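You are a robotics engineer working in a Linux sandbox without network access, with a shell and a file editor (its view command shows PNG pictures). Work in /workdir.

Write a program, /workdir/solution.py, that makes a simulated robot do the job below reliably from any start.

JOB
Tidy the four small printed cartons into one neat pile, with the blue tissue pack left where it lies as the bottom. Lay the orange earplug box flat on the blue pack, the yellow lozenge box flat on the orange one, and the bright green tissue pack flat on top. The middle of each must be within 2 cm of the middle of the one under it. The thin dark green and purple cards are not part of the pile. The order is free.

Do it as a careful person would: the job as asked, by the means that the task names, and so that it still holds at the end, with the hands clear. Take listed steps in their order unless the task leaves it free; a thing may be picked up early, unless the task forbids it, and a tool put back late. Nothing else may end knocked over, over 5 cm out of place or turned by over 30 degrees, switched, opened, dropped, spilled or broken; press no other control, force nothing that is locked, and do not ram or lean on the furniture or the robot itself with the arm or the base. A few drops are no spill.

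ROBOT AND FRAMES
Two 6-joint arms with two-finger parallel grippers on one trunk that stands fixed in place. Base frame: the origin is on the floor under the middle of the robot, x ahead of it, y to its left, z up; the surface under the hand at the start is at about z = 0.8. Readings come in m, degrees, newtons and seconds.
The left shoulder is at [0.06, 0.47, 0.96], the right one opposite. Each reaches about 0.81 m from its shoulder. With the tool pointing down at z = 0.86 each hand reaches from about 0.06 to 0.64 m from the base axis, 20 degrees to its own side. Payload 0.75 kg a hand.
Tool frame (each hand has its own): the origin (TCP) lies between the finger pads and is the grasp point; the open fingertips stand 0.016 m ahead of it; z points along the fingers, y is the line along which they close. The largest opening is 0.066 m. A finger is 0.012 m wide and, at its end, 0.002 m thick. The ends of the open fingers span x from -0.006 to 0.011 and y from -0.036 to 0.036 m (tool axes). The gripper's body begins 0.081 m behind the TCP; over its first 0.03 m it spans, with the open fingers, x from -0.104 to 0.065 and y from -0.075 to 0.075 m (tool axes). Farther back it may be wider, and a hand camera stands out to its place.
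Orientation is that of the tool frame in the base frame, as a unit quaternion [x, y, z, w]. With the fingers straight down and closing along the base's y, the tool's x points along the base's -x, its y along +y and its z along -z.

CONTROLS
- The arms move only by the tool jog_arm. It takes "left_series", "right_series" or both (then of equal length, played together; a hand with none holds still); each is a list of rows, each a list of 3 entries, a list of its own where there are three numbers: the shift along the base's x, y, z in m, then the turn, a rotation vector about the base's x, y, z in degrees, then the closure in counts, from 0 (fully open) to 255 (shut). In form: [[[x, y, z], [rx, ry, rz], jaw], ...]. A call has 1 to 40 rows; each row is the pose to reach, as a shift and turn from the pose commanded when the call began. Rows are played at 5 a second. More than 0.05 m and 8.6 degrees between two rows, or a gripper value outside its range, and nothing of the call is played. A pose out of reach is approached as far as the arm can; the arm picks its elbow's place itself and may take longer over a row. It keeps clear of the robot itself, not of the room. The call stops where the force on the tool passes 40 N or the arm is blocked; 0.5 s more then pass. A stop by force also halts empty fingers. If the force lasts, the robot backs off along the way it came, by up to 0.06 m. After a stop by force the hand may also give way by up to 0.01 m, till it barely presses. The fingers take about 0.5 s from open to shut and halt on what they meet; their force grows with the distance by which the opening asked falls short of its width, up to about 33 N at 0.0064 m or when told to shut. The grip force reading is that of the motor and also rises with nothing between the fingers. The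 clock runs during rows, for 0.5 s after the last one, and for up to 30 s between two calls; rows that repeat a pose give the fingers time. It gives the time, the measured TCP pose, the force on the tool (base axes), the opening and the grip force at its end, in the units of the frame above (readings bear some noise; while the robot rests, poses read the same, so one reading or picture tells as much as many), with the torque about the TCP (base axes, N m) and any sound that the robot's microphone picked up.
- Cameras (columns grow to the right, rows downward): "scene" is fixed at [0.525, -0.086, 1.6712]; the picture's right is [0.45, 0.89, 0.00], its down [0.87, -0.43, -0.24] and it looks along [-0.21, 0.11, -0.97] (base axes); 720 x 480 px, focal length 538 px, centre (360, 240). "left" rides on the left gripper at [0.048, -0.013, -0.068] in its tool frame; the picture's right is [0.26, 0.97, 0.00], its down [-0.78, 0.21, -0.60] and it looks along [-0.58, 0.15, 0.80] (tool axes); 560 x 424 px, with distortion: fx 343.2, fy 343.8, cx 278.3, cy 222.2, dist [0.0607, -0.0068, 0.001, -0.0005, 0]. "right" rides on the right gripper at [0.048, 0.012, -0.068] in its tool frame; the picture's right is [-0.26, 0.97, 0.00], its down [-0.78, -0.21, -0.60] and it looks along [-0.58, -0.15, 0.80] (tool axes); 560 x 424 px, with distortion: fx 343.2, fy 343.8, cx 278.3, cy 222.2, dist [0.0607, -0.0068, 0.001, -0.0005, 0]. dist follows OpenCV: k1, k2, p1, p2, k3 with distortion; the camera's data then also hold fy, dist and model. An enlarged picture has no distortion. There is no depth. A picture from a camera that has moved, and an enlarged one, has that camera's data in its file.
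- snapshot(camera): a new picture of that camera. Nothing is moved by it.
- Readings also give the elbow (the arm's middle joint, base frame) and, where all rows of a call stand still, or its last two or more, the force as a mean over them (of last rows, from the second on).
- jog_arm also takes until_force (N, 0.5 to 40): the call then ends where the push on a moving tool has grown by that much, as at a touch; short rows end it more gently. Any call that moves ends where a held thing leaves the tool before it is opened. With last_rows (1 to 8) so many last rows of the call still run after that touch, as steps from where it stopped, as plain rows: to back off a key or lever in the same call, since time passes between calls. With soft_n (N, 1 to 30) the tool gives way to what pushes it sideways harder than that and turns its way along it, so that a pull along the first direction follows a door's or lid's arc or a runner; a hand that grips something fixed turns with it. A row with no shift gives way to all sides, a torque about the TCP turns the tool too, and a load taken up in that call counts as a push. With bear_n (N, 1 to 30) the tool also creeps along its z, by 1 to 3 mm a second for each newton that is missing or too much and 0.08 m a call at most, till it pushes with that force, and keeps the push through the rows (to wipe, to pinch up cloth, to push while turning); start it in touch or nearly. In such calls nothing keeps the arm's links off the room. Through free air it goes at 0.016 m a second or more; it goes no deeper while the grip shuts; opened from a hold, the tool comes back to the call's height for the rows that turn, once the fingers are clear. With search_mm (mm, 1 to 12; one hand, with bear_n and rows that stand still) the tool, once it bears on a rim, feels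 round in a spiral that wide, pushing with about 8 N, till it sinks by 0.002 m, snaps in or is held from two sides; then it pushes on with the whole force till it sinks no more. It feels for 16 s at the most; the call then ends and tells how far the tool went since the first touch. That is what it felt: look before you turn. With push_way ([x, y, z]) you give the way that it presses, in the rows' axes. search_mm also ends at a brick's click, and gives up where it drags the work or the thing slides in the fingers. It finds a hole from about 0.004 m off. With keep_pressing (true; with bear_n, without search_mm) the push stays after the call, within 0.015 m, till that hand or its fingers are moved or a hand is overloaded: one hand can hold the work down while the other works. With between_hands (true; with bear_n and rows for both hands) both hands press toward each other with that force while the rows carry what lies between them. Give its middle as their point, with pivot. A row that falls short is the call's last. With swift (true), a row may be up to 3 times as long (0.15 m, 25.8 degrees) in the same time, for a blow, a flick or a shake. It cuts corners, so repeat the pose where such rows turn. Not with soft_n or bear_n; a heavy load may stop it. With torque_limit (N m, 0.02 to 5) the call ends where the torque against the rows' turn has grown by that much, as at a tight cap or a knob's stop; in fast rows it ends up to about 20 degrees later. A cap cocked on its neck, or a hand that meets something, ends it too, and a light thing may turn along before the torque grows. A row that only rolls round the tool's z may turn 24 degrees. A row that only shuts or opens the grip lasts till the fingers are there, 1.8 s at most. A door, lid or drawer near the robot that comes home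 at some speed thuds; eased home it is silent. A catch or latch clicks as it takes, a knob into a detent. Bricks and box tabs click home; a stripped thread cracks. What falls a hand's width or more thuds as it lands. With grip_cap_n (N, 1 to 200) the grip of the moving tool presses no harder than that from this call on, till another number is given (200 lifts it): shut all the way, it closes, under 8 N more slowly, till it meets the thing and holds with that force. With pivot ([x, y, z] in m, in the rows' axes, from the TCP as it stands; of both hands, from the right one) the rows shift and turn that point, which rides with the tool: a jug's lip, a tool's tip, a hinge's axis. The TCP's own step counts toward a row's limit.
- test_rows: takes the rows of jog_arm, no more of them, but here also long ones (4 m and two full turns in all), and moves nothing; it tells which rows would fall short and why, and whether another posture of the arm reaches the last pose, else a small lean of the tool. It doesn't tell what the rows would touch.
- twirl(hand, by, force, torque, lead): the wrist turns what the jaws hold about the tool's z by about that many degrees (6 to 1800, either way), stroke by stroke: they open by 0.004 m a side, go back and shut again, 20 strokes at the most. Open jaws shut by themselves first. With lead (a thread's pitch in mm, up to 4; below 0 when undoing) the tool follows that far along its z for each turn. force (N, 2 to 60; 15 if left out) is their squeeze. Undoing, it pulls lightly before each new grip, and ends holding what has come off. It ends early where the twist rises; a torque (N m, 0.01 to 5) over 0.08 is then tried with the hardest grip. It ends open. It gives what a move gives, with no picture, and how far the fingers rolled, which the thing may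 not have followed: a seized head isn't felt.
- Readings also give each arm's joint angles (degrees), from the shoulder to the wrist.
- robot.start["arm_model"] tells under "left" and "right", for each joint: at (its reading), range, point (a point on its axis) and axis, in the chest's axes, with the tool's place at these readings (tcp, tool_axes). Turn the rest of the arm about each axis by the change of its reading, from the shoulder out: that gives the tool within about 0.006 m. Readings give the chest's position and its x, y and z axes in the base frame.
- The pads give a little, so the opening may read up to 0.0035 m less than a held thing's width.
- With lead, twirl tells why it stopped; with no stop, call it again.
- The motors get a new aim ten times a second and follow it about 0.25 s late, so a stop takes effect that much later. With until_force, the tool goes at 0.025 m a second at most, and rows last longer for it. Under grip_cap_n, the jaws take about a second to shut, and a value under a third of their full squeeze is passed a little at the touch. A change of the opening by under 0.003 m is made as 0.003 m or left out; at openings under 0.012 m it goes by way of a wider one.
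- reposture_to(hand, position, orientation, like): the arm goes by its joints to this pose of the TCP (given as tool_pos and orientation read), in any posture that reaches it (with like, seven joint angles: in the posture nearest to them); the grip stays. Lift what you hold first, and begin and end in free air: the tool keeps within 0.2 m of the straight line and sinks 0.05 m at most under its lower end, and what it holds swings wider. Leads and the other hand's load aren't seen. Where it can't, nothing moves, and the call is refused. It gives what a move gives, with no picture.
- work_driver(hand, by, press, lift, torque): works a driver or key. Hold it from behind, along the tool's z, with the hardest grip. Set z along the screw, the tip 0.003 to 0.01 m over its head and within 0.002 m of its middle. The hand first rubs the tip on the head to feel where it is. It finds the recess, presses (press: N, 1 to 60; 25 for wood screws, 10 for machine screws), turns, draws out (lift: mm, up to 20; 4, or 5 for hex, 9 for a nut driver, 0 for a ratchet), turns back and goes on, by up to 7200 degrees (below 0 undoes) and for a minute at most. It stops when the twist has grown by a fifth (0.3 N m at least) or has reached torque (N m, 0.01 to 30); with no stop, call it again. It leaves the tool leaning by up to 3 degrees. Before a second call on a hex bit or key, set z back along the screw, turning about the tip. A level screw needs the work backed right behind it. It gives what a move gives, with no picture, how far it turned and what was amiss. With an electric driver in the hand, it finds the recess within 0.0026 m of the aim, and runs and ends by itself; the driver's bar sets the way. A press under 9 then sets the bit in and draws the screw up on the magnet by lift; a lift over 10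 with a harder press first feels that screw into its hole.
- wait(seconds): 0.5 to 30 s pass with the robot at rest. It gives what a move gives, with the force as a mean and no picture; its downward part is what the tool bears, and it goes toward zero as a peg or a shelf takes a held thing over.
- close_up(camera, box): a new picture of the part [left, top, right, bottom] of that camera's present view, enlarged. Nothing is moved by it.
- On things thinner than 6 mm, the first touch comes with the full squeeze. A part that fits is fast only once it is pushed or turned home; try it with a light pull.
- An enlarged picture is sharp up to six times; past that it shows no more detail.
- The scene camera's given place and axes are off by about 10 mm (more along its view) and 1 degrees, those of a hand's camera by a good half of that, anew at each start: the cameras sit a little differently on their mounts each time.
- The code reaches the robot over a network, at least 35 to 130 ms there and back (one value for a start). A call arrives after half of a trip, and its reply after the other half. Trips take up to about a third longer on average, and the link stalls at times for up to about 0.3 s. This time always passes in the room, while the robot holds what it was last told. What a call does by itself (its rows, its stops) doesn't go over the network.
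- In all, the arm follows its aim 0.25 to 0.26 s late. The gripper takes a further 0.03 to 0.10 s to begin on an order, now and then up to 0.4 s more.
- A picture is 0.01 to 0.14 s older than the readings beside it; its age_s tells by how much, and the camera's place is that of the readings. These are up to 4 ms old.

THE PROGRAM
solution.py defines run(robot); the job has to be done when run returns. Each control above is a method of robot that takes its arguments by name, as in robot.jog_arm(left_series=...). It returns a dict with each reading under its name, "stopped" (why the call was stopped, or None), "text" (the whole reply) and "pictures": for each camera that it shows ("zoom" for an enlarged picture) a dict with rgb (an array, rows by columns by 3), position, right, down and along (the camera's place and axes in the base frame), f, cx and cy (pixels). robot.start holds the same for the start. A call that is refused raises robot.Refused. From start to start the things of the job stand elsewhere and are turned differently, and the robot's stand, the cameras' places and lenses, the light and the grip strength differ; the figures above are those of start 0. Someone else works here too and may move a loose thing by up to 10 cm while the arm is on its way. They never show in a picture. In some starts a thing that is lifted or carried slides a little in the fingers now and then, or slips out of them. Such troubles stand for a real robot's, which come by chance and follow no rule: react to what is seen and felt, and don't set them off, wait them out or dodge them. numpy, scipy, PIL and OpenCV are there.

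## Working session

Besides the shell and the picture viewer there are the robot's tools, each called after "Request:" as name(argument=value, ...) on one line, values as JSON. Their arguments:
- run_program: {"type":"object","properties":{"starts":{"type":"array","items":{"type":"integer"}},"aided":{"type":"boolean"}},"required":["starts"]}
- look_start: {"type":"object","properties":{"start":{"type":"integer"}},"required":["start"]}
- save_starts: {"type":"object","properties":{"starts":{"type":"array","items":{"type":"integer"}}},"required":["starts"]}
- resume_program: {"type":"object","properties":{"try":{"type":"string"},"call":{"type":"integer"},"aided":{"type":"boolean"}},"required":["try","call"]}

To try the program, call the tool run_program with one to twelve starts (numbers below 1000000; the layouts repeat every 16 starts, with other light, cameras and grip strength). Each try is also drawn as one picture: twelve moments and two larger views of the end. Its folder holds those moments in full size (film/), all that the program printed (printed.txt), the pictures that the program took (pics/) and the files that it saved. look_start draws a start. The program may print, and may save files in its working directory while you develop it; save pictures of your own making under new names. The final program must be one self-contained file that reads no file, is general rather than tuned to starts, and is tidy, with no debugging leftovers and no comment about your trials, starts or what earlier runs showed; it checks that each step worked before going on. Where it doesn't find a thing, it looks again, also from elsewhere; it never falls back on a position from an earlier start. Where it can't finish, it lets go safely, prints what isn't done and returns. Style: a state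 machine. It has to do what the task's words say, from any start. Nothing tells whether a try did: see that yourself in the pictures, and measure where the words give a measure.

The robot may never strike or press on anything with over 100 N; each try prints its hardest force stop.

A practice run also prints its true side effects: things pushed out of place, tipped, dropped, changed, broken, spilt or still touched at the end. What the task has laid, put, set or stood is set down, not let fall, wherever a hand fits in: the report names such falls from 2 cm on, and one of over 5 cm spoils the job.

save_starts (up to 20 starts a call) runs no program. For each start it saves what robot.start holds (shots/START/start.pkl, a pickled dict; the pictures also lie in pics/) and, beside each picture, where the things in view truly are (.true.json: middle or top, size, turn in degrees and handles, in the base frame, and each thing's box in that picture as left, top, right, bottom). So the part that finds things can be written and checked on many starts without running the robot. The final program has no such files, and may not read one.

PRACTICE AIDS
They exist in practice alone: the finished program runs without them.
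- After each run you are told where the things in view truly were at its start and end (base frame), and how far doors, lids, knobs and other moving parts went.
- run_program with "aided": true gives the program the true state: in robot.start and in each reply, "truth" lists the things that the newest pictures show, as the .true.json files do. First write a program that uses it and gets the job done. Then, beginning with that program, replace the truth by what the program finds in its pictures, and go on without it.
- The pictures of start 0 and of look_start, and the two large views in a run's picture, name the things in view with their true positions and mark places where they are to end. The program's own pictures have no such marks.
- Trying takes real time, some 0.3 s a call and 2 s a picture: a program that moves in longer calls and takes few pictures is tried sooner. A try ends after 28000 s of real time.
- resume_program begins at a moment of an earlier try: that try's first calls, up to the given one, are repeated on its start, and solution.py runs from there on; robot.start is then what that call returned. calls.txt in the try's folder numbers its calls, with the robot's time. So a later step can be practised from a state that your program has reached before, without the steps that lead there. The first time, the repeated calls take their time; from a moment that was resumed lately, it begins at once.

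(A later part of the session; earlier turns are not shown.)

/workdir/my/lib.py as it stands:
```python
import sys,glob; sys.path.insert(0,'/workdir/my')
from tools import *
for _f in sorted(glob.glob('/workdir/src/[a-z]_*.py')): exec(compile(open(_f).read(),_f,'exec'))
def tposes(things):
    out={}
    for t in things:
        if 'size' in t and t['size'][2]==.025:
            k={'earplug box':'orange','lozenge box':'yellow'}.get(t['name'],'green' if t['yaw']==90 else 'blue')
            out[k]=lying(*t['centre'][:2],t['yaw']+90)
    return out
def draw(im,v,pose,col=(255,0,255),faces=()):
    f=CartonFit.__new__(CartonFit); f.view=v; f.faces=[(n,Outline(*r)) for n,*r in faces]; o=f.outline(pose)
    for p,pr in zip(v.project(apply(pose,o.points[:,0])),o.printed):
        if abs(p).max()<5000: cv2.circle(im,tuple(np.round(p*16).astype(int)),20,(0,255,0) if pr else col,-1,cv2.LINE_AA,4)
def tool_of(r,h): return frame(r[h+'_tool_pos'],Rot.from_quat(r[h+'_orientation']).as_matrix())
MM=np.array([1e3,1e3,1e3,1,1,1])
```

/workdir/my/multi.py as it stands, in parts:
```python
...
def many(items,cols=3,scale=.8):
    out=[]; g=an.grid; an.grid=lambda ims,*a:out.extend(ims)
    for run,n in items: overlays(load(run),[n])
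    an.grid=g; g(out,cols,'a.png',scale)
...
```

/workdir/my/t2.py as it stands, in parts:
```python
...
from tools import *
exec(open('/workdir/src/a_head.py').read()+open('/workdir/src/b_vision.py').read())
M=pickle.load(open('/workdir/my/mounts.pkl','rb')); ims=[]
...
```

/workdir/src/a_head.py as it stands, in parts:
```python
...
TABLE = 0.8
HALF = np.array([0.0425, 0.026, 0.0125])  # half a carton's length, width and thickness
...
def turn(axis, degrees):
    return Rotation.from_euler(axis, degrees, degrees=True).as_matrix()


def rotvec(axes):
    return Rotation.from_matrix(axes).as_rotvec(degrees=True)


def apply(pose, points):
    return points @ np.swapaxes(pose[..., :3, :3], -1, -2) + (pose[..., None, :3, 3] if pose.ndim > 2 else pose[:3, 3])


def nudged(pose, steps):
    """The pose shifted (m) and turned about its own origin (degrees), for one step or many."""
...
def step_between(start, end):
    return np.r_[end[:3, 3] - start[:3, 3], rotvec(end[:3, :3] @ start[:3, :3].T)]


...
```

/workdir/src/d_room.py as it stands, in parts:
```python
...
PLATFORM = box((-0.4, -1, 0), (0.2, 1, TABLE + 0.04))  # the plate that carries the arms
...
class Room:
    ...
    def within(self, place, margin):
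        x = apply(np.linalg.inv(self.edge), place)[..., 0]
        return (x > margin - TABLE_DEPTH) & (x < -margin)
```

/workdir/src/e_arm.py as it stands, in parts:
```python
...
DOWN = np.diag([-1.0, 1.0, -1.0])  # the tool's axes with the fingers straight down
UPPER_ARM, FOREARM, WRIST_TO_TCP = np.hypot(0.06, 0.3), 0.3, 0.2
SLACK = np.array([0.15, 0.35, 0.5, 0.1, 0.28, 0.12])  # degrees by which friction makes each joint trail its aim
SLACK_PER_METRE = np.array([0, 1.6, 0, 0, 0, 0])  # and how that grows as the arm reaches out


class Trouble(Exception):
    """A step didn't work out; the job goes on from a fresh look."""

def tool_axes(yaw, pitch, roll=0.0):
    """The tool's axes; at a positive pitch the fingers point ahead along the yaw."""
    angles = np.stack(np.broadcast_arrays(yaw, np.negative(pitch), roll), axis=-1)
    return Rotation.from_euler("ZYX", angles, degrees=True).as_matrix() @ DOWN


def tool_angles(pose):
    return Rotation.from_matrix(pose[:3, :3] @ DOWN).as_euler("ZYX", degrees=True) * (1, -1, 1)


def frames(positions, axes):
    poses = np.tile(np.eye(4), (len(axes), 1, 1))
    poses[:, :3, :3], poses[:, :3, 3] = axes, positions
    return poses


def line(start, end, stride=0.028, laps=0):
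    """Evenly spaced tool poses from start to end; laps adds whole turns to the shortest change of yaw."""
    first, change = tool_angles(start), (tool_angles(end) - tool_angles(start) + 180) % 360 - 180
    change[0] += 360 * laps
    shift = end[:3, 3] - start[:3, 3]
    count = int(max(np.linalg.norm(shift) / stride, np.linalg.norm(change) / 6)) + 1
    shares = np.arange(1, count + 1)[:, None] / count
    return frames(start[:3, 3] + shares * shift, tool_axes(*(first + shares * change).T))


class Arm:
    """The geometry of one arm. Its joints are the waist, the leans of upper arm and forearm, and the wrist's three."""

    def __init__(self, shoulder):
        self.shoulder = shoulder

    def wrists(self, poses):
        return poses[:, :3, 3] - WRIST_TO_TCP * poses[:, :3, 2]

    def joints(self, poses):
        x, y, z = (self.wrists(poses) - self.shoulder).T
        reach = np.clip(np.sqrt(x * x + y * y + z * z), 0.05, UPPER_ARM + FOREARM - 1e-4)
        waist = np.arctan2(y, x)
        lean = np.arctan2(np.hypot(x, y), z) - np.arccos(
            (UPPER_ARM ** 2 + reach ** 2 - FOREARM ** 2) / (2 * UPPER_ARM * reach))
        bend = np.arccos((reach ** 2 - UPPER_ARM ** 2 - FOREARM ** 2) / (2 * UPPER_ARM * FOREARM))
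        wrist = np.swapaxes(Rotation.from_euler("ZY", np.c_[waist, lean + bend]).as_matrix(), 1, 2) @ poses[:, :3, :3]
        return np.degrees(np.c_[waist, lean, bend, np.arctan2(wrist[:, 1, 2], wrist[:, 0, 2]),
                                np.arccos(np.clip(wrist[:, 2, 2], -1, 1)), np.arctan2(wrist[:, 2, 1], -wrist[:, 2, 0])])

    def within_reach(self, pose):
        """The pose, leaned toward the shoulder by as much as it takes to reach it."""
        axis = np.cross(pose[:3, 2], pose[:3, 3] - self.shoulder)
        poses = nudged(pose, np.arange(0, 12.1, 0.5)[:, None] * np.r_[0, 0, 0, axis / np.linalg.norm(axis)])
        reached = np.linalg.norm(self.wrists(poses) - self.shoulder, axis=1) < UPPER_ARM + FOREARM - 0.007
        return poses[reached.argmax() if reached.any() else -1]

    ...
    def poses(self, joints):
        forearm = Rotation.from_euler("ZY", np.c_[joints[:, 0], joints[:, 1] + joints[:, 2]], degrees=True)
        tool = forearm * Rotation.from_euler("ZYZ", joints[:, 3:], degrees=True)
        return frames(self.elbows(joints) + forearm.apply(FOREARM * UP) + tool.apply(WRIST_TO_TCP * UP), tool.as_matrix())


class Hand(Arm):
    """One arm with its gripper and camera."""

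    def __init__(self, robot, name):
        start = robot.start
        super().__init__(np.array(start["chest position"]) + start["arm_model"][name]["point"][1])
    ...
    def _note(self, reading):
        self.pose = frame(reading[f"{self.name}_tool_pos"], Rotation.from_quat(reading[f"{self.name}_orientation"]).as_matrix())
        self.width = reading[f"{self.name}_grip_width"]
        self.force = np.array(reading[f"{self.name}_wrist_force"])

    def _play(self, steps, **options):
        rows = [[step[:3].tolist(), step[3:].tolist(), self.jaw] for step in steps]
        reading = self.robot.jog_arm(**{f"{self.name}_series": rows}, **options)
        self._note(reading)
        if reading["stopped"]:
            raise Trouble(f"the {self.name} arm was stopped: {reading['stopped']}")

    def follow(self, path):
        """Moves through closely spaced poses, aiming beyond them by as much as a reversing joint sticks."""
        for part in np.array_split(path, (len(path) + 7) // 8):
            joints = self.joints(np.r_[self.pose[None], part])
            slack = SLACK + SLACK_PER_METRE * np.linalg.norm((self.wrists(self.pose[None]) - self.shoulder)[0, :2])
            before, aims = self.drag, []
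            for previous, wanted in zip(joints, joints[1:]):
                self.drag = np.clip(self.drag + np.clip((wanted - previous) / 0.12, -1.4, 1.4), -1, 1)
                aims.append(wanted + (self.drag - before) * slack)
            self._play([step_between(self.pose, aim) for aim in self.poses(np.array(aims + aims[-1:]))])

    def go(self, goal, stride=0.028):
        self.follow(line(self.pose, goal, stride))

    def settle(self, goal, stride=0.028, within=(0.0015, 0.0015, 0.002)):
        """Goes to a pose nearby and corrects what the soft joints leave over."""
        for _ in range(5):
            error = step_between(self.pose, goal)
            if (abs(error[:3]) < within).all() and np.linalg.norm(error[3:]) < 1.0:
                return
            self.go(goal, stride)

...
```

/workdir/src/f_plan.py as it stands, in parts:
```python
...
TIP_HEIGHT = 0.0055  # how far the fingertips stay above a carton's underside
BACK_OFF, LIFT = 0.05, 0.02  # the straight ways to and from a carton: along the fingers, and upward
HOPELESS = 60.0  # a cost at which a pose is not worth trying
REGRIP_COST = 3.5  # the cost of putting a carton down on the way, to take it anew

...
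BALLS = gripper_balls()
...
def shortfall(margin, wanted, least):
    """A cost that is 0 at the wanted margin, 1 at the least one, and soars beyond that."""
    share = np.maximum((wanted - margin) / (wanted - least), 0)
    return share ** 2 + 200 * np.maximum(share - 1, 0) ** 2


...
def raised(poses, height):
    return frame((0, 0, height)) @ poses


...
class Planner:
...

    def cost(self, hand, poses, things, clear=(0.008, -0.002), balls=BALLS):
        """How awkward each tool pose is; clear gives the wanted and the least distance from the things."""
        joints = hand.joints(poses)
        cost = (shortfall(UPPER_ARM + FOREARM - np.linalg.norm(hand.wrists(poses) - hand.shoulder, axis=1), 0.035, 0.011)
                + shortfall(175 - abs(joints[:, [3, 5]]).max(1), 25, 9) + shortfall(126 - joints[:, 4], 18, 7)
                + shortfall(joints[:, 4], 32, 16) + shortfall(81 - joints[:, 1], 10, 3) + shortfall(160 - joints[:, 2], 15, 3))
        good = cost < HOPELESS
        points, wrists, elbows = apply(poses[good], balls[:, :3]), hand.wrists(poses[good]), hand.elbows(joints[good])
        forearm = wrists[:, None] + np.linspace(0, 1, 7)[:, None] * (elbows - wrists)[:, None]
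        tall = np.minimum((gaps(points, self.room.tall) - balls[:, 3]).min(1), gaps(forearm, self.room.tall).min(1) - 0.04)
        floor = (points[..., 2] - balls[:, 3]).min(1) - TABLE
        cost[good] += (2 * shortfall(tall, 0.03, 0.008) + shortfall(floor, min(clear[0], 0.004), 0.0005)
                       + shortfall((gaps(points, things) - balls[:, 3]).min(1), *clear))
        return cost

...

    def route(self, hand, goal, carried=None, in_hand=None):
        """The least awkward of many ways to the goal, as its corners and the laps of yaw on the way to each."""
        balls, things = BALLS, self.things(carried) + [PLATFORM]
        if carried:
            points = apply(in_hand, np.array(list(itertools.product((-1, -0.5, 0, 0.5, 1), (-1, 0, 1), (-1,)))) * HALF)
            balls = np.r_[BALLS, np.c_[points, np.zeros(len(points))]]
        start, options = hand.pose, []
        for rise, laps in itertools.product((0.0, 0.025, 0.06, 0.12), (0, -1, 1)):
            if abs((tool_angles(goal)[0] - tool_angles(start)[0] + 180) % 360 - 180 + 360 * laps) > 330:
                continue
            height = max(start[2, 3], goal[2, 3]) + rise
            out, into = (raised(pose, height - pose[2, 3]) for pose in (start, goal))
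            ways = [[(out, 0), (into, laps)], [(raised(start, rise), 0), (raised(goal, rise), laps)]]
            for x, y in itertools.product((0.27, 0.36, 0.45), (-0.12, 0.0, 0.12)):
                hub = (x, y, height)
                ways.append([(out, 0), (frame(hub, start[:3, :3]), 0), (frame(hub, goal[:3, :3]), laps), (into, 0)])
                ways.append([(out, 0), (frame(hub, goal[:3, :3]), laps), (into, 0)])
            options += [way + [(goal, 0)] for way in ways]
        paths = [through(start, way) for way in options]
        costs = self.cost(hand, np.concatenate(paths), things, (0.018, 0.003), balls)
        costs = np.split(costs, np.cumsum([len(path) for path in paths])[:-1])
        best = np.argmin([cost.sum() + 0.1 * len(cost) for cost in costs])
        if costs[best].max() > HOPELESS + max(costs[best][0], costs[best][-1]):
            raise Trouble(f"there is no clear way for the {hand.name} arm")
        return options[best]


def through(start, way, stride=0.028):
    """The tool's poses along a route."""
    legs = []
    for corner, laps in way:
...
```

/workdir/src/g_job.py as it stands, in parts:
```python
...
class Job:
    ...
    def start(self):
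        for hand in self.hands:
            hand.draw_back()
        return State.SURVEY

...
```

```bash
cd /workdir; cp -r src my/src_v1; python - <<'EOF'
import re
p='src/e_arm.py'; s=open(p).read()
s=s.replace('''SLACK = np.array([0.15, 0.35, 0.5, 0.1, 0.28, 0.12])  # degrees by which friction makes each joint trail its aim
SLACK_PER_METRE = np.array([0, 1.6, 0, 0, 0, 0])  # and how that grows as the arm reaches out
''','''SAG = np.array([[0, 1.15, 0, 0, 0, 0], [0, 0.68, 0.42, 0, 0, 0]])  # degrees, with upper arm and forearm held level
SLACK = np.array([0.15, 0.4, 0.32, 0.1, 0.2, 0.12])  # degrees by which friction makes an unloaded joint trail its aim
''')
a=s.index('def line('); b=s.index('class Arm:')
s=s[:a]+'''def line(start, end, stride):
    """Evenly spaced tool poses from start to end."""
    step = step_between(start, end)
    count = int(effort(step, stride)) + 1
    return nudged(start, np.arange(1, count + 1)[:, None] / count * step)


def effort(steps, stride):
    """How many rows each step takes."""
    return np.maximum(np.linalg.norm(steps[..., :3], axis=-1) / stride, np.linalg.norm(steps[..., 3:], axis=-1) / 6)


'''+s[b:]
a=s.index('def tool_angles('); b=s.index('def frames(')
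s=s[:a]+s[b:]
s=s.replace('''def tool_axes(yaw, pitch, roll=0.0):
    """The tool's axes; at a positive pitch the fingers point ahead along the yaw."""
    angles = np.stack(np.broadcast_arrays(yaw, np.negative(pitch), roll), axis=-1)
    return Rotation.from_euler("ZYX", angles, degrees=True).as_matrix() @ DOWN
''','''def tool_axes(yaw, pitch):
    """The tool's axes; at a positive pitch the fingers point ahead along the yaw."""
    return turn("z", yaw) @ turn("y", -pitch) @ DOWN
''')
a=s.index('    def joints(self, poses):'); b=s.index('    def within_reach')
s=s[:a]+'''    def arm_joints(self, wrists):
        """The first three joints' angles that bring the wrist to these places."""
        x, y, z = (wrists - self.shoulder).T
        reach = np.clip(np.sqrt(x * x + y * y + z * z), 0.05, UPPER_ARM + FOREARM - 1e-4)
        lean = np.arctan2(np.hypot(x, y), z) - np.arccos(
            (UPPER_ARM ** 2 + reach ** 2 - FOREARM ** 2) / (2 * UPPER_ARM * reach))
        bend = np.arccos((reach ** 2 - UPPER_ARM ** 2 - FOREARM ** 2) / (2 * UPPER_ARM * FOREARM))
        return np.degrees(np.c_[np.arctan2(y, x), lean, bend])

    def joints(self, poses):
        arm = self.arm_joints(self.wrists(poses))
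        wrist = forearms(arm).inv().as_matrix() @ poses[:, :3, :3]
        return np.c_[arm, np.degrees(np.c_[np.arctan2(wrist[:, 1, 2], wrist[:, 0, 2]), np.arccos(np.clip(wrist[:, 2, 2], -1, 1)),
                                           np.arctan2(wrist[:, 2, 1], -wrist[:, 2, 0])])]

'''+s[b:]
s=s.replace('''        forearm = Rotation.from_euler("ZY", np.c_[joints[:, 0], joints[:, 1] + joints[:, 2]], degrees=True)
        tool''','''        forearm = forearms(joints)
        tool''')
s=s.replace('''class Arm:''','''def forearms(joints):
    return Rotation.from_euler("ZY", np.c_[joints[:, 0], joints[:, 1] + joints[:, 2]], degrees=True)


class Arm:''')
s=s.replace('''tool.as_matrix())

''','''tool.as_matrix())

    def aims(self, joints, drags):
        """The poses to command so that the soft joints, moving in these ways, stand at these angles."""
        sag = np.sin(np.radians(np.cumsum(joints[:, 1:3], axis=1))) @ SAG
        return self.poses(joints - sag + drags * (SLACK + 0.45 * abs(sag)))

''',1)
a=s.index('    def _play('); b=s.index('    def settle(')
s=s[:a]+'''    def _play(self, steps, **options):
        rows = []
        for last, step in zip(np.r_[np.zeros((1, 6)), steps], steps):
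            rows += list(np.linspace(last, step, int(0.75 * effort(step - last, 0.036)) + 2)[1:])
        series = [[row[:3].tolist(), row[3:].tolist(), self.jaw] for row in rows]
        reading = self.robot.jog_arm(**{f"{self.name}_series": series}, **options)
        self._note(reading)
        if reading["stopped"]:
            raise Trouble(f"the {self.name} arm was stopped: {reading['stopped']}")

    def follow(self, path):
        """Moves through closely spaced poses, a few at a time, so that errors don't add up."""
        for part in np.array_split(path, (len(path) + 9) // 10):
            joints, drags = self.joints(np.r_[self.pose[None], part]), [self.drag]
            for change in np.diff(joints, axis=0):
                drags.append(np.clip(drags[-1] + change / 0.12, -1, 1))
            self.drag, aims = drags[-1], self.aims(joints, np.array(drags))
            self._play(step_between(aims[0], np.r_[aims[1:], aims[-1:]]))

    def go(self, goal, stride=0.028):
        self.follow(line(self.pose, goal, stride))

'''+s[b:]
s=s.replace('''        self.force = np.array(reading[f"{self.name}_wrist_force"])
''','')
open(p,'w').write(s)

p='src/a_head.py'; s=open(p).read()
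s=s.replace('''def rotvec(axes):
    return Rotation.from_matrix(axes).as_rotvec(degrees=True)


''','')
s=s.replace('''    return np.r_[end[:3, 3] - start[:3, 3], rotvec(end[:3, :3] @ start[:3, :3].T)]
''','''    """The shift and turn that nudge one pose into another, for one pair or many."""
    turns = Rotation.from_matrix(end[..., :3, :3] @ np.swapaxes(start[..., :3, :3], -1, -2))
    return np.concatenate([end[..., :3, 3] - start[..., :3, 3], turns.as_rotvec(degrees=True)], axis=-1)
''')
open(p,'w').write(s)

p='src/f_plan.py'; s=open(p).read()
a=s.index('    def route(')
s=s[:a]+'''    def route(self, hand, goal, carried=None, in_hand=None):
        """Closely spaced tool poses on the least awkward of many ways to the goal."""
        balls, things = BALLS, self.things(carried) + [PLATFORM]
        if carried:
            points = apply(in_hand, np.array(list(itertools.product((-1, -0.5, 0, 0.5, 1), (-1, 0, 1), (-1, 1)))) * HALF)
            balls = np.r_[BALLS, np.c_[points, np.zeros(len(points))]]
        ends = [np.array([raised(pose, rise) for rise in (0, 0.03, 0.07)]) for pose in (hand.pose, goal)]
        outs, intos = (np.c_[hand.wrists(poses), hand.joints(poses)[:, 3:]] for poses in ends)
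        ways = np.array([(outs[0], out, (outs[0] + intos[0]) / 2 + (*detour, 0, 0, 0), into, intos[0])
                         for out, into, detour in itertools.product(outs, intos, DETOURS)])
        paths = sweep(hand, ways, (2, 14, 14, 2))
        rows = effort(step_between(paths[:, :-1].reshape(-1, 4, 4), paths[:, 1:].reshape(-1, 4, 4)), 0.028).reshape(len(ways), -1)
        costs = self.cost(hand, paths.reshape(-1, 4, 4), things, TRAVELLING, balls).reshape(len(ways), -1)
        toll = 0.1
        if carried:
            toll = toll + 3 * (paths[:, 1:, 2, 3] - TABLE) + 0.5 * ~self.room.within(paths[:, 1:, :3, 3], 0.04)
        best = np.argmin(((costs[:, 1:] + toll) * rows).sum(1))
        if costs[best].max() > HOPELESS + max(costs[best, 0], costs[best, -1]):
            raise Trouble(f"there is no clear way for the {hand.name} arm")
        path = sweep(hand, ways[best][None], (20, 150, 150, 20))[0]
        progress = np.cumsum(effort(step_between(path[:-1], path[1:]), 0.02 if carried else 0.028))
        return path[1:][np.searchsorted(progress, np.linspace(0, progress[-1], int(progress[-1]) + 2)[1:])]


def sweep(arm, ways, counts):
    """Tool poses along ways whose corners give the wrist's place and its three angles, which keeps the wrist from flipping."""
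    legs = [np.linspace(ways[:, leg], ways[:, leg + 1], count, endpoint=False, axis=1) for leg, count in enumerate(counts)]
    points = np.concatenate(legs + [ways[:, -1:]], axis=1).reshape(-1, 6)
    return arm.poses(np.c_[arm.arm_joints(points[:, :3]), points[:, 3:]]).reshape(len(ways), -1, 4, 4)
'''
s=s.replace('''BACK_OFF, LIFT = 0.05, 0.02''','''BACK_OFF, LIFT = 0.05, 0.03''')
s=s.replace('''REGRIP_COST = 3.5''','''WORKING, TRAVELLING = (0.008, -0.002, 0.004), (0.025, 0.003, 0.035)  # room from things, wanted and least; from the table
DETOURS = list(itertools.product((-0.08, 0, 0.08), (-0.08, 0, 0.08), (-0.02, 0.02, 0.06, 0.12))) + [(0, 0, 0)]
REGRIP_COST = 3.5''')
s=s.replace('clear=(0.008, -0.002), balls=BALLS','clear=WORKING, balls=BALLS').replace('''; clear gives the wanted and the least distance from the things."""''','''."""''')
s=s.replace('shortfall(floor, min(clear[0], 0.004), 0.0005)','shortfall(floor, clear[2], 0.0005)').replace('.min(1), *clear))','.min(1), *clear[:2]))')
open(p,'w').write(s)
EOF
sed -n 1,200p my/t_plan.py
```

```text
from lib import *
import time,sys
class FakeRobot:
    def __init__(s,i): s.start=start(i)
OFFS={}
def offs(i):
    if i%16 not in OFFS:
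        for j in range(i%16,56,16):
            for t in truth(j):
                if t['name']=='calculator plus key': OFFS[i%16]=np.array(t['centre'][:2])-(0.291,0.279)
                if t['name']=='calculator nine key': OFFS[i%16]=np.array(t['centre'][:2])-(0.387,0.313)
                if t['name']=='arcade game left button' and i%16 not in OFFS: OFFS[i%16]=np.round((np.array(t['centre'][:2])-(0.335,-0.37))/.05)*.05
    return OFFS[i%16]
def true_room(i):
    dx,dy=offs(i); r=Room.__new__(Room); r.edge=frame((.64+dx,0,TABLE)); r.depth=.42; side=-.325+dy
    r.tall=[box((0.007,-2,-1),(1,2,2),r.edge),box((-GAME_DEPTH,side-.3,0),(0,side,GAME_HEIGHT),r.edge),box((-DESK_DEPTH,side-.3,0),(0,side,DESK_HEIGHT),r.edge)]
    r.low=[box((.27+dx,.255+dy,.8),(.47+dx,.405+dy,.828))]
    return r
def show(m):
    a=tool_angles(m.hold); 
    def lw(p): e=Rot.from_matrix(p[:3,:3]).as_euler('ZYX',degrees=True); return f"y{e[0]:.0f} r{e[2]:.0f} s{p[1,3]*1e3:.0f}"
    return f"{m.name[0]}>{m.onto[0] if m.onto else np.round([*m.target[:2,3],heading(m.target)],2)} {m.hand.name[0]} p{a[1]:.0f} al{(m.hold@[*PAD,1])[0]*1e3:.0f} [{lw(m.picking)}] [{lw(m.laying)}] c{m.cost:.1f}"
if __name__=='__main__':
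  for i in range(16):
    hands=[Hand(FakeRobot(i),n) for n in HANDS]; C=tposes(truth(i)); P=Planner(true_room(i),C); out=[]; t=time.time()
    for below,name in zip(PILE,PILE[1:]):
        for _ in range(3):
            m=P.move(hands,name,below); out.append(show(m)); h=m.hand; h.pose=h.park
            pick=C[name]@m.picking@m.hold; lay=m.target@m.laying@m.hold
            try:
                w1=P.route(h,backed_off(pick)); h.pose=raised(pick,LIFT); w2=P.route(h,raised(lay,LIFT),name,np.linalg.inv(m.hold))
                out[-1]+=f" n{len(through(h.park,w1))},{len(through(h.pose,w2))}"
            except Trouble as e: out[-1]+=' NOROUTE'
            C[name]=lying(*m.target[:2,3],heading(m.target@m.laying),round((m.target[2,3]-.8125)/.025))
            if m.onto: break
    print(i,offs(i).round(2),'%.0fs'%(time.time()-t),' | '.join(out),flush=True)
```

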